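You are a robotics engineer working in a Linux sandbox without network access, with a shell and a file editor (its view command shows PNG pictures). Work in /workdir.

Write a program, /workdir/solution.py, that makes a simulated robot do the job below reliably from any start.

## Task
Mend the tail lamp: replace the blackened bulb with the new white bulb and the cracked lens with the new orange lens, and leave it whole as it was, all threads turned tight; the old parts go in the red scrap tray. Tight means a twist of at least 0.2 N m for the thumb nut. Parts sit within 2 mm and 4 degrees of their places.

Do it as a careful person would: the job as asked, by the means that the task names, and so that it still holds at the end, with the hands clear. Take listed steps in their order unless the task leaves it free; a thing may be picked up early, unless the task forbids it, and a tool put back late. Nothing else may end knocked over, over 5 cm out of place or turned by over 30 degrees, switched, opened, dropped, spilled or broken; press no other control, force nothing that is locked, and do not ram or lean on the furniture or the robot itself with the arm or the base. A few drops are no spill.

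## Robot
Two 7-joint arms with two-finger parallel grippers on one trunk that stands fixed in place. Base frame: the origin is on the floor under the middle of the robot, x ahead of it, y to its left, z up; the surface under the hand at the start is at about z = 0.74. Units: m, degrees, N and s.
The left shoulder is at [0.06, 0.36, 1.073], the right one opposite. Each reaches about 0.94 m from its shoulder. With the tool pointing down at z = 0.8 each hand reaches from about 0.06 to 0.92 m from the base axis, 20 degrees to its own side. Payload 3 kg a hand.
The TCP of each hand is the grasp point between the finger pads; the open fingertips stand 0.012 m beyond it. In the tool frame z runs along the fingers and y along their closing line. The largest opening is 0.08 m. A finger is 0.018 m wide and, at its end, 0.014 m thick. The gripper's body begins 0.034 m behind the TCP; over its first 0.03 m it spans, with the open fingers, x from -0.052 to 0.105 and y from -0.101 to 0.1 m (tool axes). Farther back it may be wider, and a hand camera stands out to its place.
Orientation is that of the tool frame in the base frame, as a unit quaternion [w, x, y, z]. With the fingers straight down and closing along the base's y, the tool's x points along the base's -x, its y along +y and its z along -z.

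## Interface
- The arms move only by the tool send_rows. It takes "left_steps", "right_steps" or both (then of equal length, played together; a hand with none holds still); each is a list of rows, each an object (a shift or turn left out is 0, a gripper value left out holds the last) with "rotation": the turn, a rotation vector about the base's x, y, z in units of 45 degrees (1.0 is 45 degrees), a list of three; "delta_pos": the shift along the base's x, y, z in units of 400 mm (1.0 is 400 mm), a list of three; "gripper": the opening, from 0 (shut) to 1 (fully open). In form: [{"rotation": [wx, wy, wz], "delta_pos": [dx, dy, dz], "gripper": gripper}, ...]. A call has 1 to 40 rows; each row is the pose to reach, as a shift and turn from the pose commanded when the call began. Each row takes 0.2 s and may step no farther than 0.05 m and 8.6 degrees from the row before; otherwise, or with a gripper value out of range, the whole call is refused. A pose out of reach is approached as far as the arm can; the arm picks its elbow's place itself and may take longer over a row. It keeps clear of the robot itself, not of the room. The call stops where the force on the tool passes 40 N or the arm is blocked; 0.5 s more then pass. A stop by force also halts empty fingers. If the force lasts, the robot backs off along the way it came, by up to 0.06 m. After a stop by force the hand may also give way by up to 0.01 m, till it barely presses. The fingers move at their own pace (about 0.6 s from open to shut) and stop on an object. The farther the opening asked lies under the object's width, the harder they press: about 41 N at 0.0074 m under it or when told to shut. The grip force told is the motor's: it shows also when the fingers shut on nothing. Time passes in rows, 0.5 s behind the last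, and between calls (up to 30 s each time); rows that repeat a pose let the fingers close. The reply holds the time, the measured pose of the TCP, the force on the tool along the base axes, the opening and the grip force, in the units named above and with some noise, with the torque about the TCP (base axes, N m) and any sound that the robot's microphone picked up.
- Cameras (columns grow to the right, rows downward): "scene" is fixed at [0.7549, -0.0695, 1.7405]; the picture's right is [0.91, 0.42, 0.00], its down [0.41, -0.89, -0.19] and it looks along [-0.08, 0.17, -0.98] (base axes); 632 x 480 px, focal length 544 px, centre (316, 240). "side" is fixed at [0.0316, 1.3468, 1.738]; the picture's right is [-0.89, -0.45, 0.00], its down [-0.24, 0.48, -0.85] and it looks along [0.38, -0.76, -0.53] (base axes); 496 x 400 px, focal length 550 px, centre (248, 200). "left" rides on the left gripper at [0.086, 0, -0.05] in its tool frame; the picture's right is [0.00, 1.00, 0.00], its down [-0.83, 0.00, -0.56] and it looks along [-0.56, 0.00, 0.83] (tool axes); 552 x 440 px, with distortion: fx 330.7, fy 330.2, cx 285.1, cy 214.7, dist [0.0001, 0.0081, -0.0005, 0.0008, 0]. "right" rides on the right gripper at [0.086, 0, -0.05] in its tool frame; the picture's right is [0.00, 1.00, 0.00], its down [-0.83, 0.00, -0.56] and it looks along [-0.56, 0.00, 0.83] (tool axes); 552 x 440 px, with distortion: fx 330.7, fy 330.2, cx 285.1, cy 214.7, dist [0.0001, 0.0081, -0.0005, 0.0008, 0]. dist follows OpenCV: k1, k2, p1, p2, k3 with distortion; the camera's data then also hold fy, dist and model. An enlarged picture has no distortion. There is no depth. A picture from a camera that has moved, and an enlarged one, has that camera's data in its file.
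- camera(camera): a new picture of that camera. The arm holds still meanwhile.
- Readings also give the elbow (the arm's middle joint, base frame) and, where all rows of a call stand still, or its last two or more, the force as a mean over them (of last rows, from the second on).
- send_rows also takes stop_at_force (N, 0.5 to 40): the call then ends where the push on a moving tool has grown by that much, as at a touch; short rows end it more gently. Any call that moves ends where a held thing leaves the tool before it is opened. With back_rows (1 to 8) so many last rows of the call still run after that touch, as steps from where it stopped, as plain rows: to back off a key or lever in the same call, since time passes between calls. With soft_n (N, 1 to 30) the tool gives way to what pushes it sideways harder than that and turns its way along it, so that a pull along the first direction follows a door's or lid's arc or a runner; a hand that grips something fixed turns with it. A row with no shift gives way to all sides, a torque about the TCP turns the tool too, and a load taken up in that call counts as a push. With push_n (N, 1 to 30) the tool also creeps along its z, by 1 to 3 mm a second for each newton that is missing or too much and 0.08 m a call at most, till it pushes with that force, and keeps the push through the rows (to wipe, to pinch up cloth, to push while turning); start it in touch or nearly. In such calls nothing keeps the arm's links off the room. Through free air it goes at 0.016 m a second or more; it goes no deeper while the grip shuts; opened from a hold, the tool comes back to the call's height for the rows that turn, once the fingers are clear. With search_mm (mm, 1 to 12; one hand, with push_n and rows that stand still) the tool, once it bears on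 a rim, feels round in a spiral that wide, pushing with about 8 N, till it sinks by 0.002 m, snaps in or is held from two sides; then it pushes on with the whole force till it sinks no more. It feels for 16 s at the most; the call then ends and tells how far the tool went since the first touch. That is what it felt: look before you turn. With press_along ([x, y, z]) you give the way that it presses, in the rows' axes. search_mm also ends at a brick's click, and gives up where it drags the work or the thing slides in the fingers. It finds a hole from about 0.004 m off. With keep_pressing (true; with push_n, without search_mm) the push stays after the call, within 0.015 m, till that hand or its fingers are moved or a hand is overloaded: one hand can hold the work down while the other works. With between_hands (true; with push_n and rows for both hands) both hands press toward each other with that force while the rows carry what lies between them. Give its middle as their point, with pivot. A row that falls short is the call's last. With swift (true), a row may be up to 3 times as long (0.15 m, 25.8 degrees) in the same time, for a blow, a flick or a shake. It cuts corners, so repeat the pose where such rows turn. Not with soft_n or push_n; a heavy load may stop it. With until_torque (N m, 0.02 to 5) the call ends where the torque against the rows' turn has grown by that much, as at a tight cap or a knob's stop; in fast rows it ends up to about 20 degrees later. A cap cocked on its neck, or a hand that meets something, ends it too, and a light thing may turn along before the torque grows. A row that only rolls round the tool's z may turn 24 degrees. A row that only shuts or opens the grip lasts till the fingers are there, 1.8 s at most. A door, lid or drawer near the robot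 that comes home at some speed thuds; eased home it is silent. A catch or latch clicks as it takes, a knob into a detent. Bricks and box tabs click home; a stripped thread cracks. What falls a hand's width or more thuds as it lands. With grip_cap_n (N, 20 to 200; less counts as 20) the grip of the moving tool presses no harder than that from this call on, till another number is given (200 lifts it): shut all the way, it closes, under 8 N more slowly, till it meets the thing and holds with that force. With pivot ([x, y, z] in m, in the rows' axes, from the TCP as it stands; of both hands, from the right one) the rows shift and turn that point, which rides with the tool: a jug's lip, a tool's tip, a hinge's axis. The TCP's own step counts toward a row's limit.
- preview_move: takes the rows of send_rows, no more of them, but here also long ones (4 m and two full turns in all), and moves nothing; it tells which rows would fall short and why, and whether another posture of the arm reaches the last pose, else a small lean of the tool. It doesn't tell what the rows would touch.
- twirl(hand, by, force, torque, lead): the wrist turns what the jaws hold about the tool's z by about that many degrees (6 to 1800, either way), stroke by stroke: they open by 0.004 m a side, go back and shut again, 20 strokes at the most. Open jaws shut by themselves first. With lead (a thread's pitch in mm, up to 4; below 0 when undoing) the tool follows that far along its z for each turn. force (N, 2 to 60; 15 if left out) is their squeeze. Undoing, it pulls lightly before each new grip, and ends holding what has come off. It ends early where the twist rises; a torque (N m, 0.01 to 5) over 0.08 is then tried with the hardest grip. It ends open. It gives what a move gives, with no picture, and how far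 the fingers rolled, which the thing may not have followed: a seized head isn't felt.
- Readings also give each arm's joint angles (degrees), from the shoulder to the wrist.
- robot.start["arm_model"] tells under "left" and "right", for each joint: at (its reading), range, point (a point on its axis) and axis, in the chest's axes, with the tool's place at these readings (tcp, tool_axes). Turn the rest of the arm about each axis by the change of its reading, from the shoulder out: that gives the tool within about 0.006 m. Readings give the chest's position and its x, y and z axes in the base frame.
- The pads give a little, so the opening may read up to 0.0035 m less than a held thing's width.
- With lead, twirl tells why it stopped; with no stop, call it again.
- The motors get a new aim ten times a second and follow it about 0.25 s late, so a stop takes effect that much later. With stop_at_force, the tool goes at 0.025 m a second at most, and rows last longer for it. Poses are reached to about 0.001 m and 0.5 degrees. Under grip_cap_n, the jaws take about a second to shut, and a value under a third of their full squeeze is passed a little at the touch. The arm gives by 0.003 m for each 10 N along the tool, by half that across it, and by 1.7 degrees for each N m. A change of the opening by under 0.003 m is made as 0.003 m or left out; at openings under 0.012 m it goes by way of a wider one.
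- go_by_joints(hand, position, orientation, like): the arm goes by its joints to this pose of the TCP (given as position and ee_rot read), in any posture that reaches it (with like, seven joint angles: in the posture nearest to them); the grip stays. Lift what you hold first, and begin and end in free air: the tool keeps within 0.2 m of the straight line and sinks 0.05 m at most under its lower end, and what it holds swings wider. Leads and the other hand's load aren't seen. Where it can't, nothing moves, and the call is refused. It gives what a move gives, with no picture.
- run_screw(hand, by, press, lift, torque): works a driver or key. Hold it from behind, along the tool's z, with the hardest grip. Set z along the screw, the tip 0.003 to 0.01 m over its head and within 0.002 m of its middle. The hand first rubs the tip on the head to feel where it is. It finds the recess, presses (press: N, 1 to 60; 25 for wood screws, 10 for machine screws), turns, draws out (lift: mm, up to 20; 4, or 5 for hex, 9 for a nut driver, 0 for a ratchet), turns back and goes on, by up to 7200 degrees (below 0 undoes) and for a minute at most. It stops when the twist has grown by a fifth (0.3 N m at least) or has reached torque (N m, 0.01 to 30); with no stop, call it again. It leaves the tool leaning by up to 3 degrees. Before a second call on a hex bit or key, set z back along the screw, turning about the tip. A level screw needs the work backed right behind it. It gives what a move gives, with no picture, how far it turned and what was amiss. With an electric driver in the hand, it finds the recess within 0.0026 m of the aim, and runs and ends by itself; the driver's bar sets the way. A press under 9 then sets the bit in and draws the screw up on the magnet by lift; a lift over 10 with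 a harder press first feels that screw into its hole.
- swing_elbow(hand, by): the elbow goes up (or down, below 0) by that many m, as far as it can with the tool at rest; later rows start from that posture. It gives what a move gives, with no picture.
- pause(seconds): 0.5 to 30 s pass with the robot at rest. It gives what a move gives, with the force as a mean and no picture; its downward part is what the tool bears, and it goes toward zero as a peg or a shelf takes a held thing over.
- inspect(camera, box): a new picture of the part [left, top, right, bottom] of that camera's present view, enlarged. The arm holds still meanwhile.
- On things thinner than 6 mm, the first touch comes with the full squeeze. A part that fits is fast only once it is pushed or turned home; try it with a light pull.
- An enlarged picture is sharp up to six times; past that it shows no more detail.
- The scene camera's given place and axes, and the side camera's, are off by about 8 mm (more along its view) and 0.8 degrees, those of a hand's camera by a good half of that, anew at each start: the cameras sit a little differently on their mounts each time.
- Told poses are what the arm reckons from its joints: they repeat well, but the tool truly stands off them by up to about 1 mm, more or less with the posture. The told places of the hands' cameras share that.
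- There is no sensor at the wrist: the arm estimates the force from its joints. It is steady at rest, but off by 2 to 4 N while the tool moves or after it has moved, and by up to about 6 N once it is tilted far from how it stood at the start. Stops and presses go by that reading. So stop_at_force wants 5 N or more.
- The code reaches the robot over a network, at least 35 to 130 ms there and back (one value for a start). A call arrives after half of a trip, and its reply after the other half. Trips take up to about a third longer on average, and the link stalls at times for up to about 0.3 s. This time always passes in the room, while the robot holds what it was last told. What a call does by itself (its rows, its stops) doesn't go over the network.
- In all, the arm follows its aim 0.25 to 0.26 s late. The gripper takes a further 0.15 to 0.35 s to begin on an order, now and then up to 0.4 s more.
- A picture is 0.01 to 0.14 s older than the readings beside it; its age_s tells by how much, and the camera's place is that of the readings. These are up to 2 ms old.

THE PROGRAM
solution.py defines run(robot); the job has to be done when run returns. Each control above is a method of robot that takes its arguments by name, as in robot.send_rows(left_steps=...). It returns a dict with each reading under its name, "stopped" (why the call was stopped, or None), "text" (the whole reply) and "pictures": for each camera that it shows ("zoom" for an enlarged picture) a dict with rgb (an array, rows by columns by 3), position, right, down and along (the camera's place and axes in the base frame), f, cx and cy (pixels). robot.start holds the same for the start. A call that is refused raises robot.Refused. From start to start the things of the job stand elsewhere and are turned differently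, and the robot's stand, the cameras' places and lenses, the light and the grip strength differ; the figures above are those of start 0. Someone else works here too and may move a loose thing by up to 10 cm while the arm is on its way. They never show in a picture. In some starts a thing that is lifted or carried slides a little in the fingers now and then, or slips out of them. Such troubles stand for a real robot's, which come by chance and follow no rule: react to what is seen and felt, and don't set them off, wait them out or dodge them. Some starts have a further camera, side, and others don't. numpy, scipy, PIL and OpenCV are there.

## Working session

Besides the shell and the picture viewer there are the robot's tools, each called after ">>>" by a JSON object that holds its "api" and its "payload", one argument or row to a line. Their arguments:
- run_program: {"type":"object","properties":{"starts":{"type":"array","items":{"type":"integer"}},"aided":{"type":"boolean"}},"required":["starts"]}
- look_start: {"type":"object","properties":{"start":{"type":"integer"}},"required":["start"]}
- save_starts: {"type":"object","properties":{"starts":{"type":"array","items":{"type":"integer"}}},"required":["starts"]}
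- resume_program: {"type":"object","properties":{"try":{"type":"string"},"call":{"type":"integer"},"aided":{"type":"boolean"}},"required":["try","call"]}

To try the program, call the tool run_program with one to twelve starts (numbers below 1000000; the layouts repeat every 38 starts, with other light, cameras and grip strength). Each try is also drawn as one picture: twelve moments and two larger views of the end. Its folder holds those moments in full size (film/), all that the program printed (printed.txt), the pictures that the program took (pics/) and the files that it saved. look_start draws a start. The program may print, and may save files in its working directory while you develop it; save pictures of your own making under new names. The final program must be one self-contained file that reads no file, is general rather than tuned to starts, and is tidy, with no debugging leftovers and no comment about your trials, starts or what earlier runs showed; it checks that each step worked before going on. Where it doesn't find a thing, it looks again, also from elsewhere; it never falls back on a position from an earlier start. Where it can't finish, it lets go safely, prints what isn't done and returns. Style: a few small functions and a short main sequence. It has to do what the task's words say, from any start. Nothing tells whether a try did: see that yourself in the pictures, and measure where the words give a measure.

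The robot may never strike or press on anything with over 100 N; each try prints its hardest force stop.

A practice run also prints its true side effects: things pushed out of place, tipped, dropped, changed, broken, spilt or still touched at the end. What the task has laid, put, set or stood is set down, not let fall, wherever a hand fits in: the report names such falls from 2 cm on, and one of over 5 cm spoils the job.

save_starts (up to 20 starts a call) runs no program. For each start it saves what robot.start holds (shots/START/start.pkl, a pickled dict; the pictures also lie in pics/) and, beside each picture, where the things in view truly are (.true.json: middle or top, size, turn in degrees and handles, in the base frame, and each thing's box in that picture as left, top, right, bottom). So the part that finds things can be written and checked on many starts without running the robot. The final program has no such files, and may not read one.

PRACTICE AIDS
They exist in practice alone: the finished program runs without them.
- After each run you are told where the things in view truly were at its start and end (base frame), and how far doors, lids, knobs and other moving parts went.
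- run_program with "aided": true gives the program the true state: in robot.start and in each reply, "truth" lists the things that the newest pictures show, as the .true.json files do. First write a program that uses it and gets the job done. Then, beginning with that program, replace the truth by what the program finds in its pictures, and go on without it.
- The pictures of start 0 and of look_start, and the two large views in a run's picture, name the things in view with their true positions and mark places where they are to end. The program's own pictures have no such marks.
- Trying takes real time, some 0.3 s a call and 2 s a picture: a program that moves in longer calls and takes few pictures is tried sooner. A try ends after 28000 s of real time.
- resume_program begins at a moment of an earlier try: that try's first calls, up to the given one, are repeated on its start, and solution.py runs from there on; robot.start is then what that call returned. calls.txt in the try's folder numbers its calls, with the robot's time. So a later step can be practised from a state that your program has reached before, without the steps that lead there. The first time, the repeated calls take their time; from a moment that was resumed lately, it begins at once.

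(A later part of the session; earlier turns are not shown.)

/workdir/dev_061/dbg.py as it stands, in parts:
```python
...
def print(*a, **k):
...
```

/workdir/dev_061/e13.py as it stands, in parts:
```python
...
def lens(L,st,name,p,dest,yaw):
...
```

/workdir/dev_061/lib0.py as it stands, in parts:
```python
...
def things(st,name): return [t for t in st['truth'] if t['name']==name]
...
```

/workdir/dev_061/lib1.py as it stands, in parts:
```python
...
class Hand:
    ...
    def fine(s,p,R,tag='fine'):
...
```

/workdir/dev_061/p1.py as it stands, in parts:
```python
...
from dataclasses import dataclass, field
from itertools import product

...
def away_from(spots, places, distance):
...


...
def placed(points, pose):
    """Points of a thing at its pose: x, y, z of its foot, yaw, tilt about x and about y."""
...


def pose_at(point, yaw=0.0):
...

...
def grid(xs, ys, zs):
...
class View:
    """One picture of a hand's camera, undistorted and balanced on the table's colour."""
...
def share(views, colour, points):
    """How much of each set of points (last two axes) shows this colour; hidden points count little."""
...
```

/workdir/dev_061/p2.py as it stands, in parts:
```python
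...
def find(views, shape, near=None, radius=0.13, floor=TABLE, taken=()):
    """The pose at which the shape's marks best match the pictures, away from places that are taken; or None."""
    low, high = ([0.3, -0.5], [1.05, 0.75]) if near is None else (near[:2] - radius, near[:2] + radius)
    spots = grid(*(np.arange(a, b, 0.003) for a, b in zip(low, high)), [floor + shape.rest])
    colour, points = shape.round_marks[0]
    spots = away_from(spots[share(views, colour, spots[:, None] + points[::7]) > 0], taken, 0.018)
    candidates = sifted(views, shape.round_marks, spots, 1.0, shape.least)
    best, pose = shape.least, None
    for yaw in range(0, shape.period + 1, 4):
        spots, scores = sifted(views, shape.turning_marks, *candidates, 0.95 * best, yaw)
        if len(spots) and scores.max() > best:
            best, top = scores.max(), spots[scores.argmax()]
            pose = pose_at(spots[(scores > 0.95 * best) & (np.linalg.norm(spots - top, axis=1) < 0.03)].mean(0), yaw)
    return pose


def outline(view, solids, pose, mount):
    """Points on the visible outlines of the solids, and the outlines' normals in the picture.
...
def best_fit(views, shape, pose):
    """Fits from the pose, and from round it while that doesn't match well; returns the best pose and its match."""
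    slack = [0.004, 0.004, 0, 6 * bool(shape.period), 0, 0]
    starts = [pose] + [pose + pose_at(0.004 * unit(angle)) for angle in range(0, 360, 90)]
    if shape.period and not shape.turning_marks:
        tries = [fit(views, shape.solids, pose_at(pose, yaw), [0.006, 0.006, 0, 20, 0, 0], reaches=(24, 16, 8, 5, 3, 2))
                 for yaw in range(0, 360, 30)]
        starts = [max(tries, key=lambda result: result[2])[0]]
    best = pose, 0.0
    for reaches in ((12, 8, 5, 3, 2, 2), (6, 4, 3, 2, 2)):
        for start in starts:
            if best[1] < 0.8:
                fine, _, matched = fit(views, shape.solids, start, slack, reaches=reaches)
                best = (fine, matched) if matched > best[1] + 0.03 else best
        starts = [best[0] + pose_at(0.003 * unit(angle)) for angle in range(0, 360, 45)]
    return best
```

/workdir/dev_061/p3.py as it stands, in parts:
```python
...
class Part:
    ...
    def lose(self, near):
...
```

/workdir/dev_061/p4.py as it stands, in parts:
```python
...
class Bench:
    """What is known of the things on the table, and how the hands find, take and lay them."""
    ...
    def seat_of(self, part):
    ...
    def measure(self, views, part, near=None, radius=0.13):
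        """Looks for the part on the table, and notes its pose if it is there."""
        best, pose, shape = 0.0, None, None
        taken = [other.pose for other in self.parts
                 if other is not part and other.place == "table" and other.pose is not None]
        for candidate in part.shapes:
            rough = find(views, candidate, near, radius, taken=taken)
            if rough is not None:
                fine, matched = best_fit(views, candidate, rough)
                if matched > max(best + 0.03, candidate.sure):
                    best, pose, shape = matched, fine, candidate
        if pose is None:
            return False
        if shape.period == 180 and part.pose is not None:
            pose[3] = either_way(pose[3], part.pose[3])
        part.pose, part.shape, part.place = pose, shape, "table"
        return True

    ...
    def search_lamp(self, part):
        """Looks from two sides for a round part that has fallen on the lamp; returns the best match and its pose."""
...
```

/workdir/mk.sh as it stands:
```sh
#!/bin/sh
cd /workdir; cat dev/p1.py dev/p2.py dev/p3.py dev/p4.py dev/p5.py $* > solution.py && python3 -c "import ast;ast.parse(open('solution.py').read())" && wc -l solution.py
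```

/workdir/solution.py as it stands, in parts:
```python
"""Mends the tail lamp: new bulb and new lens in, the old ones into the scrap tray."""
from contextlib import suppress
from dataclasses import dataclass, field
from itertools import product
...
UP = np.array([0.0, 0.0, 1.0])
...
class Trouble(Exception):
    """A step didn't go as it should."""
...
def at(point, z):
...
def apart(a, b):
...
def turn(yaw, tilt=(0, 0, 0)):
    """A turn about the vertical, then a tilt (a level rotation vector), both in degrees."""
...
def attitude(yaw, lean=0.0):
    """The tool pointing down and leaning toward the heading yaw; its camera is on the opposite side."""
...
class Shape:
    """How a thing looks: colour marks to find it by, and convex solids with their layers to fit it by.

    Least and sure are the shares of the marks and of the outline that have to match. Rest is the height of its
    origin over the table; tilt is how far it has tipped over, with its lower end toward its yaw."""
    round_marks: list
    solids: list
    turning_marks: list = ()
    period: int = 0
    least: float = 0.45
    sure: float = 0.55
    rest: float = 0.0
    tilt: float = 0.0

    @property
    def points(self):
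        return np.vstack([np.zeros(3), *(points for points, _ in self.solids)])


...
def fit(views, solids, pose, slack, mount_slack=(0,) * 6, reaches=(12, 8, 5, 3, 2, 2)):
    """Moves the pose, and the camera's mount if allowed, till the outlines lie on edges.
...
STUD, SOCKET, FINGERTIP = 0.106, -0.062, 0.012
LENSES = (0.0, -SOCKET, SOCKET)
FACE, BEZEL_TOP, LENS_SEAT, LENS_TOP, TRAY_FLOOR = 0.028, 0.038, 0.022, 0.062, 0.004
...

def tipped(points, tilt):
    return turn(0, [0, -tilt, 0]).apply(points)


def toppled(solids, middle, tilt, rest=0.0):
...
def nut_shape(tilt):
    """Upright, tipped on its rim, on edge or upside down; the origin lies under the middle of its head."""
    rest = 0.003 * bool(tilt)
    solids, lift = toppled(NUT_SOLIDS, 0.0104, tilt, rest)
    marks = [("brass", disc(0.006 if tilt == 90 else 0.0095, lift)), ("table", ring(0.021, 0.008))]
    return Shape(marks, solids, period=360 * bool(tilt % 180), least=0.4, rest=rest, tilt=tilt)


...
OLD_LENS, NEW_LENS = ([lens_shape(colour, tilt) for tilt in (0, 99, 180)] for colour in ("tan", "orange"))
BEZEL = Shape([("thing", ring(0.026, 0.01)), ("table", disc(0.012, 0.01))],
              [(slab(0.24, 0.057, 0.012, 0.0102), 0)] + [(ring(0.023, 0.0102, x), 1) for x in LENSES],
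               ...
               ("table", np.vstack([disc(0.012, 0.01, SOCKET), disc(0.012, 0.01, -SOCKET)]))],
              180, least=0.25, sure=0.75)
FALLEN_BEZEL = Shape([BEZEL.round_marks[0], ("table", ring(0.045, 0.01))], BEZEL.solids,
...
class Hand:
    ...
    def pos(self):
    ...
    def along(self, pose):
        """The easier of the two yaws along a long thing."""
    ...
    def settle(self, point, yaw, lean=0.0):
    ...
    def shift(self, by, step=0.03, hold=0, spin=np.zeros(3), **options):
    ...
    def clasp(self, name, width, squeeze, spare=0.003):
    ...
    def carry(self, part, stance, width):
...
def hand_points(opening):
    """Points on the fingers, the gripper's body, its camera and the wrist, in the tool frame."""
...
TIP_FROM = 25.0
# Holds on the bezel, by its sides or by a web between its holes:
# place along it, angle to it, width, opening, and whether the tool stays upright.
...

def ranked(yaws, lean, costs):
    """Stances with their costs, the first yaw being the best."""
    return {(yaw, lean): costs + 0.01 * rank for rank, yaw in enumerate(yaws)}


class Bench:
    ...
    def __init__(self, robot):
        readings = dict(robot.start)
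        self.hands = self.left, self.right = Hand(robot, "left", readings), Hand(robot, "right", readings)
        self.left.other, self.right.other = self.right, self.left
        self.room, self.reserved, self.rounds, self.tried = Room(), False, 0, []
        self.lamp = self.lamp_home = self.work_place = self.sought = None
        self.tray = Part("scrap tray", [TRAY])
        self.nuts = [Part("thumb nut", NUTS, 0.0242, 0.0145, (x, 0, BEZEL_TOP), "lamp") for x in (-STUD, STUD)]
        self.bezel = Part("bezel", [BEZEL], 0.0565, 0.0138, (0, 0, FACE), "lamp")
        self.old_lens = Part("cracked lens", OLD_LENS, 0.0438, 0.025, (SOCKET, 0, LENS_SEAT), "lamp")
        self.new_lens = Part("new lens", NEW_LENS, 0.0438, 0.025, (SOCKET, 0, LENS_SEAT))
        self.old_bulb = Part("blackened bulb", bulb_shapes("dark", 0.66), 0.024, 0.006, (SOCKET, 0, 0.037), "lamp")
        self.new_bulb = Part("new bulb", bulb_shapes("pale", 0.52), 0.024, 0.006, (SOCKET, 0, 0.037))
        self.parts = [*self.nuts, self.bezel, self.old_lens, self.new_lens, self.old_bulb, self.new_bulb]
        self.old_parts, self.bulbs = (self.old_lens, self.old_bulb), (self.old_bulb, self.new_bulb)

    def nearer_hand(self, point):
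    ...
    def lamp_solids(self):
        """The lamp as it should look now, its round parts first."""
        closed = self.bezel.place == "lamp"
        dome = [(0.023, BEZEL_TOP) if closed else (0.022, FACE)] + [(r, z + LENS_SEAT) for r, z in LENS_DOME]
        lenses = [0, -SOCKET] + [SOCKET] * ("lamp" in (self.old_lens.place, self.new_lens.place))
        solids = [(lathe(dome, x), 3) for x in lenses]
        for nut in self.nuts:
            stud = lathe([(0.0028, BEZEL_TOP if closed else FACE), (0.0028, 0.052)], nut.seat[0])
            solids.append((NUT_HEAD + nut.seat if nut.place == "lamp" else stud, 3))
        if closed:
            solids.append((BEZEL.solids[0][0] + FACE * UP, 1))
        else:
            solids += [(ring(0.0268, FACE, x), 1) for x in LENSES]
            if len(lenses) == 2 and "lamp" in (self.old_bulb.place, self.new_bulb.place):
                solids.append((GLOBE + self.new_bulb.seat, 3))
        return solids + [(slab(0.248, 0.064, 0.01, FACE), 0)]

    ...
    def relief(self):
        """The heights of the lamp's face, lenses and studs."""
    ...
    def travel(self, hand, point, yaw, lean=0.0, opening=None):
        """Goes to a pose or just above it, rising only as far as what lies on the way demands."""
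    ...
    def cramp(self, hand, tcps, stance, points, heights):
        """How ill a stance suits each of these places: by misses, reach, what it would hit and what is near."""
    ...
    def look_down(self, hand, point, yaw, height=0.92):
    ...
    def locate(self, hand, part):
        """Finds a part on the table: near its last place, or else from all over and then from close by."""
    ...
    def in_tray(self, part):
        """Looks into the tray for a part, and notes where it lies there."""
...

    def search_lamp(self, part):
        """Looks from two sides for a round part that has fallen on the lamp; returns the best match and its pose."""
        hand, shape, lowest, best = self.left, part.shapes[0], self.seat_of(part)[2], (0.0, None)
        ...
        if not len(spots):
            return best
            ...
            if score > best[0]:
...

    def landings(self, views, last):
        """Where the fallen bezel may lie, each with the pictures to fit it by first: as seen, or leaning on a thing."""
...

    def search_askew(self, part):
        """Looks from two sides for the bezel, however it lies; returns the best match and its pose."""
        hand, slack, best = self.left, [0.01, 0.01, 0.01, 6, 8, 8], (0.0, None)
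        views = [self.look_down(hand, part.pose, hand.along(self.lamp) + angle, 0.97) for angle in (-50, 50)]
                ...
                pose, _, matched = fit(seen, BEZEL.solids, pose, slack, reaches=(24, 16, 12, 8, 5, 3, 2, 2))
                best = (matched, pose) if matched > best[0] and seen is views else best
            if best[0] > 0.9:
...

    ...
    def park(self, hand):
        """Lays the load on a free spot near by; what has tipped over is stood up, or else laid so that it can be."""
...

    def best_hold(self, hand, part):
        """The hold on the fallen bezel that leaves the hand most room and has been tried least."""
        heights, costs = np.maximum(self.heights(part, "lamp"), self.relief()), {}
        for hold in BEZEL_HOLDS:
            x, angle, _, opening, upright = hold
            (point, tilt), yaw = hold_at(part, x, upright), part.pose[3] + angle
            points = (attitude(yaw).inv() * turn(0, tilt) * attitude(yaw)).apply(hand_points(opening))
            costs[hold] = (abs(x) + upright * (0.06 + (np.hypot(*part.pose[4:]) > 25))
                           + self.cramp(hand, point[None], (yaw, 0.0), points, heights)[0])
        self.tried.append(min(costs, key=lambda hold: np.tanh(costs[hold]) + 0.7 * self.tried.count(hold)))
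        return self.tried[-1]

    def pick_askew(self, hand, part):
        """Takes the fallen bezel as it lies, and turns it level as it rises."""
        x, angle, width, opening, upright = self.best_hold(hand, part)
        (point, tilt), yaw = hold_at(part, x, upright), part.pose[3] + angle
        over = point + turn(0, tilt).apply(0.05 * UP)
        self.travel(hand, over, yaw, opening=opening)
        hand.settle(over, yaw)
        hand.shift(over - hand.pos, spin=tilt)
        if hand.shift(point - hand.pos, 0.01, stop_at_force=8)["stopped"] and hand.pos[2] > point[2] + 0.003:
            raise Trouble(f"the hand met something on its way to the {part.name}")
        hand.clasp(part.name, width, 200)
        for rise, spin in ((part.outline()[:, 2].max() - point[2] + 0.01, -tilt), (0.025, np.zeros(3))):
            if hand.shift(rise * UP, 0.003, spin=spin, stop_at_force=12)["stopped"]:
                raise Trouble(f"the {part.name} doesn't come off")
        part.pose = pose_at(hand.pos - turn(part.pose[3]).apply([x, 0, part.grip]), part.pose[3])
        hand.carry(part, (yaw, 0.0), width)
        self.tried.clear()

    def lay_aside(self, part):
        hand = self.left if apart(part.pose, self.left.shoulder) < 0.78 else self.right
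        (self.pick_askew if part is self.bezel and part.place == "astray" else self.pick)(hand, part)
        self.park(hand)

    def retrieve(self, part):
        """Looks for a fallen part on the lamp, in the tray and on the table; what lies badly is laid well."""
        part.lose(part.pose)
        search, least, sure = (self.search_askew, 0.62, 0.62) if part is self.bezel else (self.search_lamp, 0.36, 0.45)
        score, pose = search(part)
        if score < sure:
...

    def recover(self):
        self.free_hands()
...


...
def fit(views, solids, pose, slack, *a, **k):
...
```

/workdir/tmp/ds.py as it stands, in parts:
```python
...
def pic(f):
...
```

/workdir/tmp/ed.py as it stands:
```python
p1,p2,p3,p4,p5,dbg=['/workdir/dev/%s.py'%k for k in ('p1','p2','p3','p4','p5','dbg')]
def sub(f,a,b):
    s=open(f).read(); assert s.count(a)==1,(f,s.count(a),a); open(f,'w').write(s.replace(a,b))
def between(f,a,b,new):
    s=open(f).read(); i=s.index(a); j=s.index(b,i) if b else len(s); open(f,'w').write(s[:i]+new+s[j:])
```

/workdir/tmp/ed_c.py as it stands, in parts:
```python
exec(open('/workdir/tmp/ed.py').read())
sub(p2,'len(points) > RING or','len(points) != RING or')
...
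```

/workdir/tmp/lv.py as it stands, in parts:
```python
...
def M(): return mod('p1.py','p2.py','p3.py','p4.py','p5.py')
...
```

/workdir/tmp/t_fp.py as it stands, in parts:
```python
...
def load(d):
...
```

>>> {"api": "run_program", "payload": {
  "starts": [3010],
  "aided": true
}}

```text
start 3010: the program ran to its end; ended at 982 s after 462 calls; force stops 0; side effects: none; picture: runs/066_start3010/film.png
truly, at the start (base frame, m): tail lamp body middle [0.655, 0.04, 0.766], turned -16.0 degrees; orange lens middle [0.618, 0.246, 0.76], turned 64.0 degrees; red lens middle [0.655, 0.04, 0.782], turned -16.0 degrees; white lens middle [0.715, 0.023, 0.782], turned -16.0 degrees; chrome bezel middle [0.655, 0.04, 0.773], turned -16.0 degrees; white bulb middle [0.544, 0.348, 0.751], turned 145.0 degrees; thumb nut middle [0.554, 0.07, 0.786], turned -16.0 degrees; thumb nut middle [0.757, 0.01, 0.786], turned -16.0 degrees; cracked lens middle [0.596, 0.057, 0.782], turned -16.0 degrees; red scrap tray inside top [0.72, -0.205, 0.744], turned -90.0 degrees; drilled block middle [0.74, 0.385, 0.749], turned -90.0 degrees; red scrap tray middle [0.72, -0.205, 0.755], turned -90.0 degrees
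truly, at the end (base frame, m): tail lamp body middle [0.655, 0.041, 0.766], turned -17.0 degrees; orange lens middle [0.596, 0.059, 0.782], turned 120.0 degrees; red lens middle [0.655, 0.041, 0.782], turned -17.0 degrees; white lens middle [0.715, 0.023, 0.782], turned -17.0 degrees; chrome bezel middle [0.656, 0.04, 0.773], turned -17.0 degrees; white bulb middle [0.596, 0.059, 0.768], turned -33.0 degrees; thumb nut middle [0.554, 0.072, 0.786], turned 24.0 degrees; thumb nut middle [0.756, 0.01, 0.786], turned 163.0 degrees; blackened bulb middle [0.711, -0.168, 0.766], turned -88.0 degrees; cracked lens middle [0.719, -0.218, 0.764], turned 179.0 degrees; red scrap tray inside top [0.72, -0.205, 0.744], turned -90.0 degrees; drilled block middle [0.74, 0.385, 0.749], turned -90.0 degrees
The tail lamp is mended.
```

```bash
cd /workdir && ls runs/066_start3010/*.pkl; cat > tmp/v61.py <<'EOF'
import sys; sys.path.insert(0,'/workdir/tmp')
from lv import *
m=M()
st=pickle.load(open(glob.glob('/workdir/runs/066_start3010/state_03_*.pkl')[0],'rb'))
def mk():
    b=m.Bench(R); b.lamp=st['lamp']
    for p,(place,pose,l) in zip(b.parts+[b.tray],st['parts']): p.place,p.pose,p.shape=place,pose,p.shapes[l]
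    for h,(g,mo) in zip(b.hands,st['hands']): h.gain,h.mount=g,mo
    b.nuts[0].pose=m.pose_at([0.63,0.324,0.74]); b.nuts[1].pose=b.seat_of(b.nuts[1]); b.nuts[1].lose(b.nuts[1].pose)
    return b
def view(b,name,run='061_start3010'):
    P=pic('/workdir/runs/%s/pics/%s.png'%(run,name)); n=name.split('_')[1]; h=b.left if n=='left' else b.right
    cam=np.array([P['right'],P['down'],P['along']]); tool=np.array([[0,1,0],[-0.83,0,-0.56],[-0.56,0,0.83]])
    rot=Rot.align_vectors(cam,tool)[0]
    h.readings.update({n+'_position':np.array(P['position'])-rot.apply([0.086,0,-0.05]),n+'_ee_rot':np.roll(rot.as_quat(),1),n+'_gripper_width':0.08})
    v=m.View(h,P); v.rgb=P['rgb']; return v
if __name__=='__main__':
    b=mk(); print(b.lamp,[(p.name,p.place,p.pose) for p in b.parts])
    for n in '189_left 191_left 193_left 198_right 200_right'.split():
        b=mk(); r=b.measure([view(b,n)],b.nuts[1]); print(n,r,b.nuts[1].pose,b.nuts[1].shape.tilt)
        if r:
            for k in ('205_left','209_left'):
                import copy; p0=b.nuts[1].pose.copy(); v=view(b,k)
                for rad in (0.02,0.2):
                    r=b.measure([v],b.nuts[1],p0,rad); print('   ',k,rad,r,b.nuts[1].pose,b.nuts[1].shape.tilt)
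                b.nuts[1].pose=p0
EOF
python3 tmp/v61.py
```

```text
runs/066_start3010/log.pkl
runs/066_start3010/state_00_0.pkl
runs/066_start3010/state_01_34.pkl
runs/066_start3010/state_02_50.pkl
runs/066_start3010/state_03_80.pkl
runs/066_start3010/state_04_112.pkl
runs/066_start3010/state_05_129.pkl
runs/066_start3010/state_06_153.pkl
runs/066_start3010/state_07_182.pkl
runs/066_start3010/state_08_203.pkl
runs/066_start3010/state_09_265.pkl
runs/066_start3010/state_10_295.pkl
runs/066_start3010/state_11_315.pkl
runs/066_start3010/state_12_379.pkl
runs/066_start3010/state_13_443.pkl
runs/066_start3010/state_14_458.pkl
[   0.6562    0.0428    0.74   -432.9007    0.        0.    ] [('thumb nut', 'table', array([0.63 , 0.324, 0.74 , 0.   , 0.   , 0.   ])), ('thumb nut', 'lost', array([   0.6874,   -0.0585,    0.74  , -432.9007,    0.    ,    0.    ])), ('bezel', 'lamp', None), ('cracked lens', 'lamp', None), ('new lens', 'table', array([0.6181, 0.2476, 0.74  , 0.    , 0.    , 0.    ])), ('blackened bulb', 'lamp', None), ('new bulb', 'table', array([  0.5517,   0.3529,   0.753 , 196.95  ,   0.    ,   0.    ]))]
189_left True [ 0.5343  0.3455  0.743  21.9515  0.      0.    ] 90
    205_left 0.02 True [  0.532    0.3387   0.743  262.8942   0.       0.    ] 43
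    205_left 0.2 True [  0.532    0.3387   0.743  262.8942   0.       0.    ] 43
    209_left 0.02 True [  0.5318   0.3395   0.743  265.1106   0.       0.    ] 43
    209_left 0.2 True [  0.5318   0.3395   0.743  265.1106   0.       0.    ] 43
191_left True [  0.534    0.3453   0.743  210.6624   0.       0.    ] 90
    205_left 0.02 False [  0.534    0.3453   0.743  210.6624   0.       0.    ] 90
    205_left 0.2 False [  0.534    0.3453   0.743  210.6624   0.       0.    ] 90
    209_left 0.02 False [  0.534    0.3453   0.743  210.6624   0.       0.    ] 90
    209_left 0.2 False [  0.534    0.3453   0.743  210.6624   0.       0.    ] 90
193_left False [   0.6874   -0.0585    0.74   -432.9007    0.        0.    ] 0
198_right False [   0.6874   -0.0585    0.74   -432.9007    0.        0.    ] 0
200_right False [   0.6874   -0.0585    0.74   -432.9007    0.        0.    ] 0
```

```bash
cd /workdir && python3 - <<'EOF'
exec(open('/workdir/tmp/ed.py').read())
sub(p4, '''        taken = [other.pose for other in self.parts
                 if other is not part and other.place == "table" and other.pose is not None]
''', '''        taken = [point for other in self.parts
                 if other is not part and other.place == "table" and other.pose is not None
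                 for point in other.outline()[::5]]
''')
sub(p4, '''                if matched > max(best + 0.03, candidate.sure):
''', '''                if matched > max(best + 0.03, candidate.sure) and len(away_from(fine[None], taken, 0.008)):
''')
sub(p2, "taken, 0.018)", "taken, 0.008)")
EOF
python3 tmp/v61.py; cat tmp/t_sl.py; cat > tmp/t_e.py <<'EOF'
from v61 import *
b=mk(); vs=[view(b,'176_left'),view(b,'178_left')]; it=iter(vs); b.look_down=lambda *a,**k: next(it)
print(b.search_lamp(b.nuts[1]))
part=b.nuts[1]; colour,marks=part.shapes[0].round_marks[0]
face=m.grid(0.004*np.arange(-30,31),0.004*np.arange(-6,7),part.seat[2]+0.005*np.arange(6)); spots=m.placed(face,b.lamp)
s=m.share(vs,colour,spots[:,None]+marks); k=np.argsort(-s)[:8]; print(np.c_[face[k],s[k]])
for shape in part.shapes:
    colour,marks=shape.round_marks[0]
    face=m.grid(0.004*np.arange(-30,31),0.004*np.arange(-6,7),[part.seat[2]+shape.rest]); spots=m.placed(face,b.lamp)
    s=m.share(vs,colour,spots[:,None]+marks); p=spots[s>0.9*s.max()].mean(0)
    pose,mt=m.best_fit(vs,shape,m.pose_at(p)); print(shape.tilt,s.max(),p,pose,mt,m.share(vs,colour,m.placed(marks,pose)))
EOF
cd tmp; python3 t_e.py
```

```text
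[   0.6562    0.0428    0.74   -432.9007    0.        0.    ] [('thumb nut', 'table', array([0.63 , 0.324, 0.74 , 0.   , 0.   , 0.   ])), ('thumb nut', 'lost', array([   0.6874,   -0.0585,    0.74  , -432.9007,    0.    ,    0.    ])), ('bezel', 'lamp', None), ('cracked lens', 'lamp', None), ('new lens', 'table', array([0.6181, 0.2476, 0.74  , 0.    , 0.    , 0.    ])), ('blackened bulb', 'lamp', None), ('new bulb', 'table', array([  0.5517,   0.3529,   0.753 , 196.95  ,   0.    ,   0.    ]))]
189_left False [   0.6874   -0.0585    0.74   -432.9007    0.        0.    ] 0
191_left False [   0.6874   -0.0585    0.74   -432.9007    0.        0.    ] 0
193_left False [   0.6874   -0.0585    0.74   -432.9007    0.        0.    ] 0
198_right False [   0.6874   -0.0585    0.74   -432.9007    0.        0.    ] 0
200_right False [   0.6874   -0.0585    0.74   -432.9007    0.        0.    ] 0
import sys,re,time,glob,os; sys.path.insert(0,'tmp')
from lv import *
from multiprocessing import Pool
TN={'new lens':'orange lens','new bulb':'white bulb'}
def one(s):
    m=M(); out=[]
    if not os.path.exists('runs/%s/log.txt'%s): return out
    txt=open('runs/%s/log.txt'%s).read()
    ev=re.findall(r'SEARCHED search_lamp (\w+ \w+) ([\d.]+).*#(\d+)',txt)
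    if not ev: return out
    try: L=entries(s)
    except Exception: return out
    seen=set()
    for name,old,n in ev:
        n=int(n); ls=[l for l in L if n-4<=l['n']<=n][-2:]
        if len(ls)<2 or any(l['hand']!='left' for l in ls): continue
        bs=[bench(m,l) for l in ls]; b=bs[0][0]; vs=iter([x[2] for x in bs])
        parts=[p for p in b.parts if p.name==name and p.place=='lost']
        if not parts: continue
        part=parts[0]
        t=[x for l in ls for x in true(l,TN.get(name,name))]
        if not t: continue
        t=min(t,key=lambda x:m.apart(x['centre'],part.pose))
        key=tuple(np.round(t['centre'],2))
        if key in seen: continue
        seen.add(key)
        b.look_down=lambda *a,**k: next(vs)
        t0=time.time(); r=b.search_lamp(part)
        loc=m.turn(-b.lamp[3]).apply(np.array(t['centre'])-b.lamp[:3])
        on=abs(loc[0])<0.125 and abs(loc[1])<0.034 and loc[2]>0.025
        out.append('%s %d %-14s %s old %s new %.2f err %s true %s tilt %d  %.1fs'%(s,n,name,'ON ' if on else 'off',old,r[0],None if r[1] is None else round(1000*m.apart(r[1],t['centre'])),np.round(loc*1000),t['tilt'],time.time()-t0))
    return out
runs=[x.split('/')[-1] for p in sys.argv[1:] for x in sorted(glob.glob('runs/%s_*'%p))]
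with Pool(2) as P:
    for o in P.map(one,runs):
        if o: print('\n'.join(o))
(np.float64(0.4244117647058824), array([   0.6691,   -0.0637,    0.7782, -432.9007,   -0.0136,   -0.3576]))
[[ 0.104 -0.02   0.038  0.9  ]
 [ 0.104 -0.02   0.043  0.875]
 [ 0.104 -0.016  0.038  0.85 ]
 [ 0.1   -0.016  0.038  0.825]
 [ 0.1   -0.02   0.043  0.825]
 [ 0.1   -0.02   0.038  0.825]
 [ 0.1   -0.016  0.043  0.8  ]
 [ 0.108 -0.02   0.043  0.775]]
0 0.9 [ 0.669 -0.06   0.778] [ 0.6683 -0.0638  0.778   0.      0.      0.    ] 0.45348837209302323 0.925
43 0.9 [ 0.669 -0.06   0.781] [  0.6676  -0.0627   0.781  -28.5003   0.       0.    ] 0.6282051282051282 0.925
90 0.975 [ 0.6673 -0.0612  0.781 ] [ 0.6674 -0.0625  0.781   4.0247  0.      0.    ] 0.9418604651162791 0.925
180 0.825 [ 0.6701 -0.0638  0.781 ] [ 0.6698 -0.0614  0.781   0.      0.      0.    ] 0.42452830188679247 0.8
```

```bash
cd /workdir && python3 - <<'EOF'
exec(open('/workdir/tmp/ed.py').read())
sub(p1, '''from contextlib import suppress
''', '''from collections import namedtuple
from contextlib import suppress
''')
sub(p2, '''    origin over the table; tilt is how far it has tipped over, with its lower end toward its yaw."""
''', '''    origin over the table; tilt is how far it has tipped over, with its lower end toward its yaw. Holds are the
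    ways to take it where it has fallen among other things."""
''')
sub(p2, '''    tilt: float = 0.0
''', '''    tilt: float = 0.0
    holds: list = ()
''')
sub(p3, '''

def tipped(points, tilt):
''', '''Hold = namedtuple("Hold", "along angle width opening rise upright", defaults=(0.0, False))


def tipped(points, tilt):
''')
sub(p3, '''    return Shape(marks, solids, period=360 * bool(tilt % 180), least=0.4, rest=rest, tilt=tilt)
''', '''    by_rim = [Hold(0.0, angle, 0.0242, 0.034) for angle in (0, 180) if tilt % 180]
    by_faces = [Hold(0.003, angle, 0.0153, 0.027, 0.009) for angle in (-90, 90) if tilt == 90]
    return Shape(marks, solids, period=360 * bool(tilt % 180), least=0.4, rest=rest, tilt=tilt, holds=by_rim + by_faces)
''')
sub(p3, '''BEZEL = Shape([("thing"''', '''BY_SIDES = [Hold(x, angle, 0.0565, 0.075, upright=upright)
            for x, angle, upright in product((0.0, -0.05, 0.05), (0, 180), (False, True))]
BY_WEBS = [Hold(x, angle, 0.016, 0.044) for x, angle in product((-0.031, 0.031), (-90, 90))]
BEZEL = Shape([("thing"''')
sub(p3, "180, least=0.25, sure=0.75)", "180, least=0.25, sure=0.75, holds=BY_SIDES + BY_WEBS)")
between(p4, "# Holds on the bezel", "def ranked", '''

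def hold_at(part, hold):
    """The TCP's place and the tool's tilt for a hold on a fallen part; upright, it goes down to the lower edge."""
    if not hold.upright:
        return placed([hold.along, 0, part.grip + hold.rise], part.pose), np.r_[part.pose[4:], 0]
    sides = placed(grid([hold.along], [-part.width / 2, part.width / 2], [0.0]), part.pose)
    return at(sides.mean(0), sides[:, 2].min() + part.grip), np.zeros(3)


''')
between(p4, "    def best_hold(", "    def recover(", '''    def best_hold(self, hand, part):
        """The hold on a fallen part that leaves the hand most room and has been tried least."""
        heights, costs = np.maximum(self.heights(part, "lamp"), self.relief()), {}
        for hold in part.shape.holds:
            (point, tilt), yaw = hold_at(part, hold), part.pose[3] + hold.angle
            points = (attitude(yaw).inv() * turn(0, tilt) * attitude(yaw)).apply(hand_points(hold.opening))
            costs[hold] = (abs(hold.along) + hold.upright * (0.06 + (np.hypot(*part.pose[4:]) > 25))
                           + self.cramp(hand, point[None], (yaw, 0.0), points, heights)[0])
        self.tried.append(min(costs, key=lambda hold: np.tanh(costs[hold]) + 0.7 * self.tried.count(hold)))
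        return self.tried[-1]

    def pick_askew(self, hand, part):
        """Takes a fallen part as it lies, and turns it level as it rises."""
        hold = self.best_hold(hand, part)
        (point, tilt), yaw = hold_at(part, hold), part.pose[3] + hold.angle
        over = point + turn(0, tilt).apply(0.05 * UP)
        self.travel(hand, over, yaw, opening=hold.opening)
        hand.settle(over, yaw)
        hand.shift(over - hand.pos, spin=tilt)
        if hand.shift(point - hand.pos, 0.01, stop_at_force=8)["stopped"] and hand.pos[2] > point[2] + 0.003:
            raise Trouble(f"the hand met something on its way to the {part.name}")
        hand.clasp(part.name, hold.width, 200)
        for rise, spin in ((part.outline()[:, 2].max() - point[2] + 0.01, -tilt), (0.025, np.zeros(3))):
            if hand.shift(rise * UP, 0.003, spin=spin, stop_at_force=12)["stopped"]:
                raise Trouble(f"the {part.name} doesn't come off")
        part.pose = pose_at(placed([-hold.along, 0, -part.grip - hold.rise], pose_at(hand.pos, part.pose[3])),
                            part.pose[3])
        hand.carry(part, (yaw, 0.0), hold.width)
        self.tried.clear()

    def lay_aside(self, part):
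        hand = self.left if apart(part.pose, self.left.shoulder) < 0.78 else self.right
        (self.pick_askew if part.place == "astray" and part.shape.holds else self.pick)(hand, part)
        self.park(hand)

    def retrieve(self, part):
        """Looks for a fallen part on the lamp, in the tray and on the table; what lies badly is laid well."""
        part.lose(part.pose)
        search, least, sure = (self.search_askew, 0.62, 0.62) if part is self.bezel else (self.search_lamp, 0.36, 0.45)
        score, pose, shape = search(part)
        if score < sure:
            if part in self.old_parts and apart(part.pose, self.tray.pose) < 0.15 and self.in_tray(part):
                return
            with suppress(Trouble):
                self.locate(self.nearer_hand(part.pose), part)
                return
        if score < least:
            raise Trouble(f"the {part.name} has fallen and isn't to be seen")
        part.place, part.pose, part.shape = "astray", pose, shape
        on_its_stud = part in self.nuts and apart(pose, self.seat_of(part)) < 0.005
        if not on_its_stud and part not in self.old_parts:
            self.lay_aside(part)

''')
between(p4, "    def search_lamp(", "    def landings(", '''    def perches(self, part):
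        """The places near a fallen part's last one where it may lie on the lamp: on its face, or capping a lens."""
        filled = [other.seat[0] for other in (*self.nuts, *self.lenses) if other.place == "lamp"]
        face = grid(0.008 * np.arange(-15, 16), 0.008 * np.arange(-3, 4), part.seat[2] + 0.01 * np.arange(3))
        caps = grid(LENSES[:2] if part in self.lenses else [], [0.0], [LENS_TOP - 0.008])
        spots = placed(np.vstack([away_from(face, [(x, 0) for x in (*LENSES[:2], *filled)], 0.024), caps]), self.lamp)
        return spots[apart(spots.T, part.pose) < 0.11]

    def search_lamp(self, part):
        """Looks from two sides for a round part that has fallen on the lamp; returns its match, pose and shape."""
        hand, shape, lowest, spots = self.left, part.shapes[0], self.seat_of(part)[2], self.perches(part)
        (colour, marks), best = shape.round_marks[0], (0.0, None, shape)
        if not len(spots):
            return best
        views = [self.look_down(hand, spots.mean(0), hand.along(self.lamp) + angle, 0.9) for angle in (-50, 50)]
        for spot in spots[share(views, colour, spots[:, None] + marks) > 0.4]:
            pose, _, matched = fit(views, shape.solids, pose_at(spot, self.lamp[3]), [0.004, 0.004, 0.004, 0, 3, 3])
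            score = matched * share(views, colour, placed(marks, pose)) * (pose[2] > lowest - 0.005)
            if score > best[0]:
                best = score, np.r_[at(pose, max(pose[2], lowest)), pose[3:]], shape
        if best[0] and part in self.bulbs:
            colour, marks = part.shapes[1].turning_marks[0]
            best[1][3] = max(self.lamp[3] + np.arange(0, 360, 10),
                             key=lambda yaw: share(views, colour, placed(marks, pose_at(best[1], yaw))))
        for shape in part.shapes[1:] if best[0] and part in self.nuts else ():
            pose, matched = best_fit(views, shape, pose_at(at(best[1], lowest + shape.rest)))
            best = (matched, pose, shape) if matched > max(best[0] + 0.1, 0.7) else best
        return best

''')
sub(p4, '''        """Looks from two sides for the bezel, however it lies; returns the best match and its pose."""
        hand, slack, best = self.left, [0.01, 0.01, 0.01, 6, 8, 8], (0.0, None)''', '''        """Looks from two sides for the bezel, however it lies; returns its match, pose and shape."""
        hand, slack, best = self.left, [0.01, 0.01, 0.01, 6, 8, 8], (0.0, None, BEZEL)''')
sub(p4, "best = (matched, pose) if matched > best[0] and seen is views else best", "best = (matched, pose, BEZEL) if matched > best[0] and seen is views else best")
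sub(p4, '''        self.old_parts, self.bulbs = (self.old_lens, self.old_bulb), (self.old_bulb, self.new_bulb)
''', '''        self.lenses, self.bulbs = (self.old_lens, self.new_lens), (self.old_bulb, self.new_bulb)
        self.old_parts = (self.old_lens, self.old_bulb)
''')
sub(p4, '''[SOCKET] * ("lamp" in (self.old_lens.place, self.new_lens.place))''', '''[SOCKET] * any(lens.place == "lamp" for lens in self.lenses)''')
sub(p4, '''"lamp" in (self.old_bulb.place, self.new_bulb.place):''', '''any(bulb.place == "lamp" for bulb in self.bulbs):''')
EOF
./mk.sh; awk 'length>120' solution.py; cd tmp; python3 t_e.py | head -1; cd ..; sed -i "s/out.append('%s %d %-14s %s old %s new %.2f err %s true %s tilt %d  %.1fs'%(s,n,name,'ON ' if on else 'off',old,r\[0\],/out.append('%s %d %-14s %s old %s new %.2f sh %d err %s true %s tilt %d  %.1fs'%(s,n,name,'ON ' if on else 'off',old,r[0],r[2].tilt,/" tmp/t_sl.py; timeout 560 python3 tmp/t_sl.py 05 060 > tmp/sl.txt; wc -l tmp/sl.txt; awk '$5=="ON" || $9>0.3' tmp/sl.txt
```

```text
1614 solution.py
(np.float64(0.4244117647058824), array([   0.6691,   -0.0637,    0.7782, -432.9007,   -0.0136,   -0.3576]), Shape(round_marks=[('brass', array([[ 0.0095,  0.    ,  0.0104],
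19 tmp/sl.txt
060_start2297 132 thumb nut      ON  old 0.93 new 0.93 sh 0 err 2 true [106.   1.  52.] tilt 0  1.2s
060_start2300 181 cracked lens   ON  old 0.26 new 0.97 sh 0 err 4 true [-6. -1. 76.] tilt 10  0.6s
060_start2306 187 cracked lens   ON  old 0.72 new 0.72 sh 0 err 1 true [-63.  -0.  42.] tilt 0  1.1s
060_start2306 828 thumb nut      ON  old 0.94 new 0.94 sh 0 err 2 true [116. -13.  47.] tilt 0  1.1sException ignored on flushing sys.stdout:
BrokenPipeError: [Errno 32] Broken pipe
```

```bash
cd /workdir/tmp && cat > t_e.py <<'EOF'
from v61 import *
b=mk(); vs=[view(b,'176_left'),view(b,'178_left')]; it=iter(vs); b.look_down=lambda *a,**k: next(it)
r=b.search_lamp(b.nuts[1]); print(r[:2],r[2].tilt)
part=b.nuts[1]; shape=part.shapes[2]
for p in ([0.6691,-0.0637,0.781],[0.6673,-0.0612,0.781],[0.670,-0.060,0.781],[0.665,-0.065,0.781],[0.665,-0.060,0.781]):
    print(m.best_fit(vs,shape,m.pose_at(p)))
    print([(round(r[0][3]),round(r[2],2)) for r in [m.fit(vs, shape.solids, m.pose_at(p, yaw), [0.006, 0.006, 0, 20, 0, 0], reaches=(24, 16, 8, 5, 3, 2)) for yaw in range(0, 360, 30)]])
EOF
python3 t_e.py
```

```text
(np.float64(0.4244117647058824), array([   0.6691,   -0.0637,    0.7782, -432.9007,   -0.0136,   -0.3576])) 0
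(array([ 0.6674, -0.0625,  0.781 ,  3.956 ,  0.    ,  0.    ]), np.float64(0.9418604651162791))
[(4, np.float64(0.93)), (47, np.float64(0.47)), (69, np.float64(0.4)), (81, np.float64(0.45)), (118, np.float64(0.42)), (142, np.float64(0.48)), (147, np.float64(0.48)), (228, np.float64(0.52)), (245, np.float64(0.32)), (268, np.float64(0.42)), (290, np.float64(0.38)), (323, np.float64(0.51))]
(array([ 0.6674, -0.0625,  0.781 ,  3.9766,  0.    ,  0.    ]), np.float64(0.9418604651162791))
[(4, np.float64(0.94)), (49, np.float64(0.44)), (75, np.float64(0.43)), (77, np.float64(0.47)), (130, np.float64(0.49)), (145, np.float64(0.42)), (156, np.float64(0.49)), (226, np.float64(0.52)), (237, np.float64(0.32)), (264, np.float64(0.4)), (294, np.float64(0.38)), (333, np.float64(0.41))]
(array([ 0.6674, -0.0626,  0.781 ,  2.4035,  0.    ,  0.    ]), np.float64(0.9186046511627907))
[(-10, np.float64(0.52)), (49, np.float64(0.49)), (75, np.float64(0.42)), (77, np.float64(0.44)), (117, np.float64(0.45)), (144, np.float64(0.39)), (158, np.float64(0.48)), (217, np.float64(0.24)), (236, np.float64(0.38)), (247, np.float64(0.43)), (290, np.float64(0.38)), (333, np.float64(0.46))]
(array([  0.6677,  -0.0625,   0.781 , 184.1841,   0.    ,   0.    ]), np.float64(0.7415730337078652))
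[(-14, np.float64(0.49)), (47, np.float64(0.45)), (80, np.float64(0.43)), (81, np.float64(0.44)), (121, np.float64(0.47)), (141, np.float64(0.44)), (178, np.float64(0.54)), (217, np.float64(0.51)), (254, np.float64(0.41)), (268, np.float64(0.51)), (288, np.float64(0.38)), (332, np.float64(0.41))]
(array([ 0.6674, -0.0625,  0.781 ,  3.9458,  0.    ,  0.    ]), np.float64(0.9302325581395349))
[(4, np.float64(0.93)), (48, np.float64(0.46)), (74, np.float64(0.38)), (76, np.float64(0.41)), (120, np.float64(0.44)), (141, np.float64(0.42)), (185, np.float64(0.71)), (218, np.float64(0.49)), (231, np.float64(0.37)), (264, np.float64(0.39)), (294, np.float64(0.42)), (333, np.float64(0.45))]
```

```bash
cd /workdir/tmp && cat > t_e.py <<'EOF'
from v61 import *
b=mk(); vs=[view(b,'176_left'),view(b,'178_left')]; it=iter(vs); b.look_down=lambda *a,**k: next(it)
bf=m.best_fit
def f(v,s,p):
    r=bf(v,s,p); print(s.tilt,p,r); return r
m.best_fit=f
r=b.search_lamp(b.nuts[1]); print(r[:2],r[2].tilt)
part=b.nuts[1]; shape=part.shapes[2]
rng=np.random.default_rng(0)
print(np.round([bf(vs,shape,m.pose_at([*(np.array([0.6674,-0.0625])+rng.normal(0,0.002,2)),0.781]))[1] for k in range(30)],2))
EOF
python3 t_e.py; cat off.py | head -20
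```

```text
43 [ 0.6691 -0.0637  0.781   0.      0.      0.    ] (array([  0.6672,  -0.0628,   0.781 , 325.3255,   0.    ,   0.    ]), np.float64(0.6266666666666667))
90 [ 0.6691 -0.0637  0.781   0.      0.      0.    ] (array([  0.6682,  -0.0621,   0.781 , 323.4785,   0.    ,   0.    ]), np.float64(0.4935064935064935))
180 [ 0.6691 -0.0637  0.781   0.      0.      0.    ] (array([ 0.6701, -0.0613,  0.781 ,  0.    ,  0.    ,  0.    ]), np.float64(0.4528301886792453))
(np.float64(0.4244117647058824), array([   0.6691,   -0.0637,    0.7782, -432.9007,   -0.0136,   -0.3576])) 0
[0.92 0.91 0.94 0.52 0.93 0.93 0.92 0.93 0.93 0.57 0.93 0.92 0.92 0.94 0.94 0.92 0.92 0.92 0.93 0.94 0.93 0.52 0.93 0.94 0.54 0.92 0.92 0.92 0.93 0.93]
import sys; sys.path.insert(0,'/workdir/tmp')
from ds import *
np.set_printoptions(precision=4,suppress=True,linewidth=200)
class FH:
    def __init__(s): s.gain=None; s.mount=np.zeros(6)
    def load_solids(s): return []
def views(M,s,run='017',mounts=None):
    log,T=load(s,run); H={'left':FH(),'right':FH()}
    for l in log:
        h=H[l['hand']]
        if mounts: h.mount=np.array(mounts[l['hand']])
        h.rot=Rot.from_quat(l['quat']); h.pos=np.array(l['pos']); h.opening=l['w']
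        l['view']=M.View(h,l['pic'])
    return log,T,H
def mod(*files):
    import types; m=types.ModuleType('m'); sys.modules['m']=m
    exec(compile('\n'.join(open('/workdir/dev/'+f).read() for f in files),'m','exec'),m.__dict__); return m
def sheet(ims,cols,w=None,out='/workdir/tmp/m.png'):
    h0,w0=ims[0].shape[:2]; w=w or w0
    o=[cv2.resize(np.uint8(np.clip(i,0,255)),(w,int(h0*w/w0)),interpolation=cv2.INTER_AREA)[:,:,::-1] for i in ims]
```

```bash
cd /workdir && python3 - <<'EOF'
exec(open('/workdir/tmp/ed.py').read())
sub(p2, '''        tries = [fit(views, shape.solids, pose_at(pose, yaw), [0.006, 0.006, 0, 20, 0, 0], reaches=(24, 16, 8, 5, 3, 2))
                 for yaw in range(0, 360, 30)]
''', '''        tries = [fit(views, shape.solids, pose_at(pose, yaw), [0.006, 0.006, 0, 20, 0, 0], reaches=(*wide, 8, 5, 3, 2))
                 for yaw, wide in zip(range(0, 360, 15), cycle([(24, 16), (12,)]))]
''')
sub(p1, "from itertools import product", "from itertools import cycle, product")
EOF
cd tmp; time python3 t_e.py; cd ..; timeout 500 python3 tmp/t_sl.py '05?' 060 > tmp/sl.txt; wc -l tmp/sl.txt; awk '$5=="ON" || $9>0.3' tmp/sl.txt; cat tmp/t_fp2.py
```

```text
43 [ 0.6691 -0.0637  0.781   0.      0.      0.    ] (array([  0.6675,  -0.0627,   0.781 , 326.688 ,   0.    ,   0.    ]), np.float64(0.6486486486486487))
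90 [ 0.6691 -0.0637  0.781   0.      0.      0.    ] (array([ 0.6674, -0.0625,  0.781 ,  4.0308,  0.    ,  0.    ]), np.float64(0.9186046511627907))
180 [ 0.6674 -0.0625  0.781   0.      0.      0.    ] (array([ 0.6698, -0.0615,  0.781 ,  0.    ,  0.    ,  0.    ]), np.float64(0.4528301886792453))
(np.float64(0.9186046511627907), array([ 0.6674, -0.0625,  0.781 ,  4.0308,  0.    ,  0.    ])) 90
[0.93 0.92 0.93 0.94 0.93 0.93 0.94 0.93 0.93 0.93 0.93 0.92 0.92 0.92 0.93 0.92 0.92 0.94 0.93 0.93 0.92 0.93 0.93 0.92 0.92 0.93 0.92 0.92 0.93 0.93]
99 tmp/sl.txt
056_start3005 81 thumb nut      ON  old 0.9 new 0.90 sh 0 err 1 true [-106.    0.   52.] tilt 0  1.6s
058_start2281 299 new bulb       off old 0.02 new 0.34 sh 0 err 35 true [ -5. -47.  11.] tilt 80  0.2s
058_start2284 277 new bulb       ON  old 0.68 new 0.70 sh 0 err 7 true [-62. -12.  33.] tilt 58  2.1s
058_start2284 355 new lens       ON  old 0.59 new 0.60 sh 0 err 1 true [-63.  -2.  42.] tilt 0  0.9s
058_start2290 220 blackened bulb ON  old 0.0 new 0.63 sh 0 err 9 true [-57.  17.  36.] tilt 68  0.1s
058_start2299 327 blackened bulb ON  old 0.0 new 0.55 sh 0 err 10 true [-75.  -5.  33.] tilt 59  0.2s
058_start2302 240 blackened bulb ON  old 0.0 new 0.49 sh 0 err 11 true [-58.   1.  32.] tilt 81  0.2s
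058_start2311 306 blackened bulb ON  old 0.62 new 0.60 sh 0 err 1 true [-63.   0.  29.] tilt 0  0.2s
059_start2282 427 thumb nut      ON  old 0.88 new 0.88 sh 0 err 2 true [-104.   -0.   52.] tilt 0  1.5s
059_start2288 174 cracked lens   ON  old 0.66 new 0.66 sh 0 err 0 true [-62.   2.  42.] tilt 0  1.2s
059_start2291 405 new lens       ON  old 0.83 new 0.83 sh 0 err 1 true [-102.   -7.   48.] tilt 0  1.0s
059_start2294 458 new lens       ON  old 0.57 new 0.57 sh 0 err 1 true [-63.   1.  42.] tilt 0  0.9s
059_start2306 205 cracked lens   ON  old 0.74 new 0.74 sh 0 err 1 true [-63.   0.  42.] tilt 0  1.2s
060_start2297 132 thumb nut      ON  old 0.93 new 0.93 sh 0 err 2 true [106.   1.  52.] tilt 0  1.6s
060_start2300 181 cracked lens   ON  old 0.26 new 0.97 sh 0 err 4 true [-6. -1. 76.] tilt 10  0.6s
060_start2306 187 cracked lens   ON  old 0.72 new 0.72 sh 0 err 1 true [-63.  -0.  42.] tilt 0  1.1s
060_start2306 828 thumb nut      ON  old 0.94 new 0.94 sh 0 err 2 true [116. -13.  47.] tilt 0  1.5s
import sys,re,time,glob,os,types; sys.path.insert(0,'tmp')
from lv import *
from multiprocessing import Pool
TN={'new lens':'orange lens','new bulb':'white bulb'}
def one(s):
    m=M(); out=[]
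    L=[l for l in entries(s) if l['pos'][2]>0.89 and not l['load'] and l['mount'].any()]
    for l in L[::3]:
        b,h,v=bench(m,l)
        for part in (b.nuts[0],b.old_lens,b.new_lens):
            if part.place in ('lamp','tray'): continue
            near=l['pos']+0.055*m.unit(h.stance[0])
            if b.measure([v],part,near,0.2):
                ts=true(l,TN.get(part.name,part.name))
                e=min([m.apart(t['centre'],part.pose) for t in ts if t['centre'][2]<0.768] or [9])
                taken=[o.pose for o in b.parts if o is not part and o.place=='table' and o.pose is not None]
                rough=m.find([v],part.shape,near,0.2,taken=taken)
                marks=np.prod([m.share([v],c,p+rough[:3]) for c,p in part.shape.round_marks])
                matched=m.best_fit([v],part.shape,rough)[1]
                loc=m.turn(-b.lamp[3]).apply(part.pose[:3]-b.lamp[:3])
                out.append((part.name,'hit' if e<0.008 else 'near' if e<0.02 else 'FALSE',round(float(marks),2),round(float(matched),2),part.shape.tilt,s[-4:],l['n'],np.round(loc[:2],3).tolist()))
    return out
runs=[x.split('/')[-1] for x in sorted(glob.glob('runs/%s_*'%sys.argv[1]))]
with Pool(2) as P: R=[x for o in P.map(one,runs) for x in o]
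for r in sorted(R):
    if r[1]=='FALSE' or r[2]<0.55: print(*r)
import collections; print(collections.Counter(r[:2] for r in R))
real	0m11.728s
user	0m11.886s
sys	0m0.048s
```

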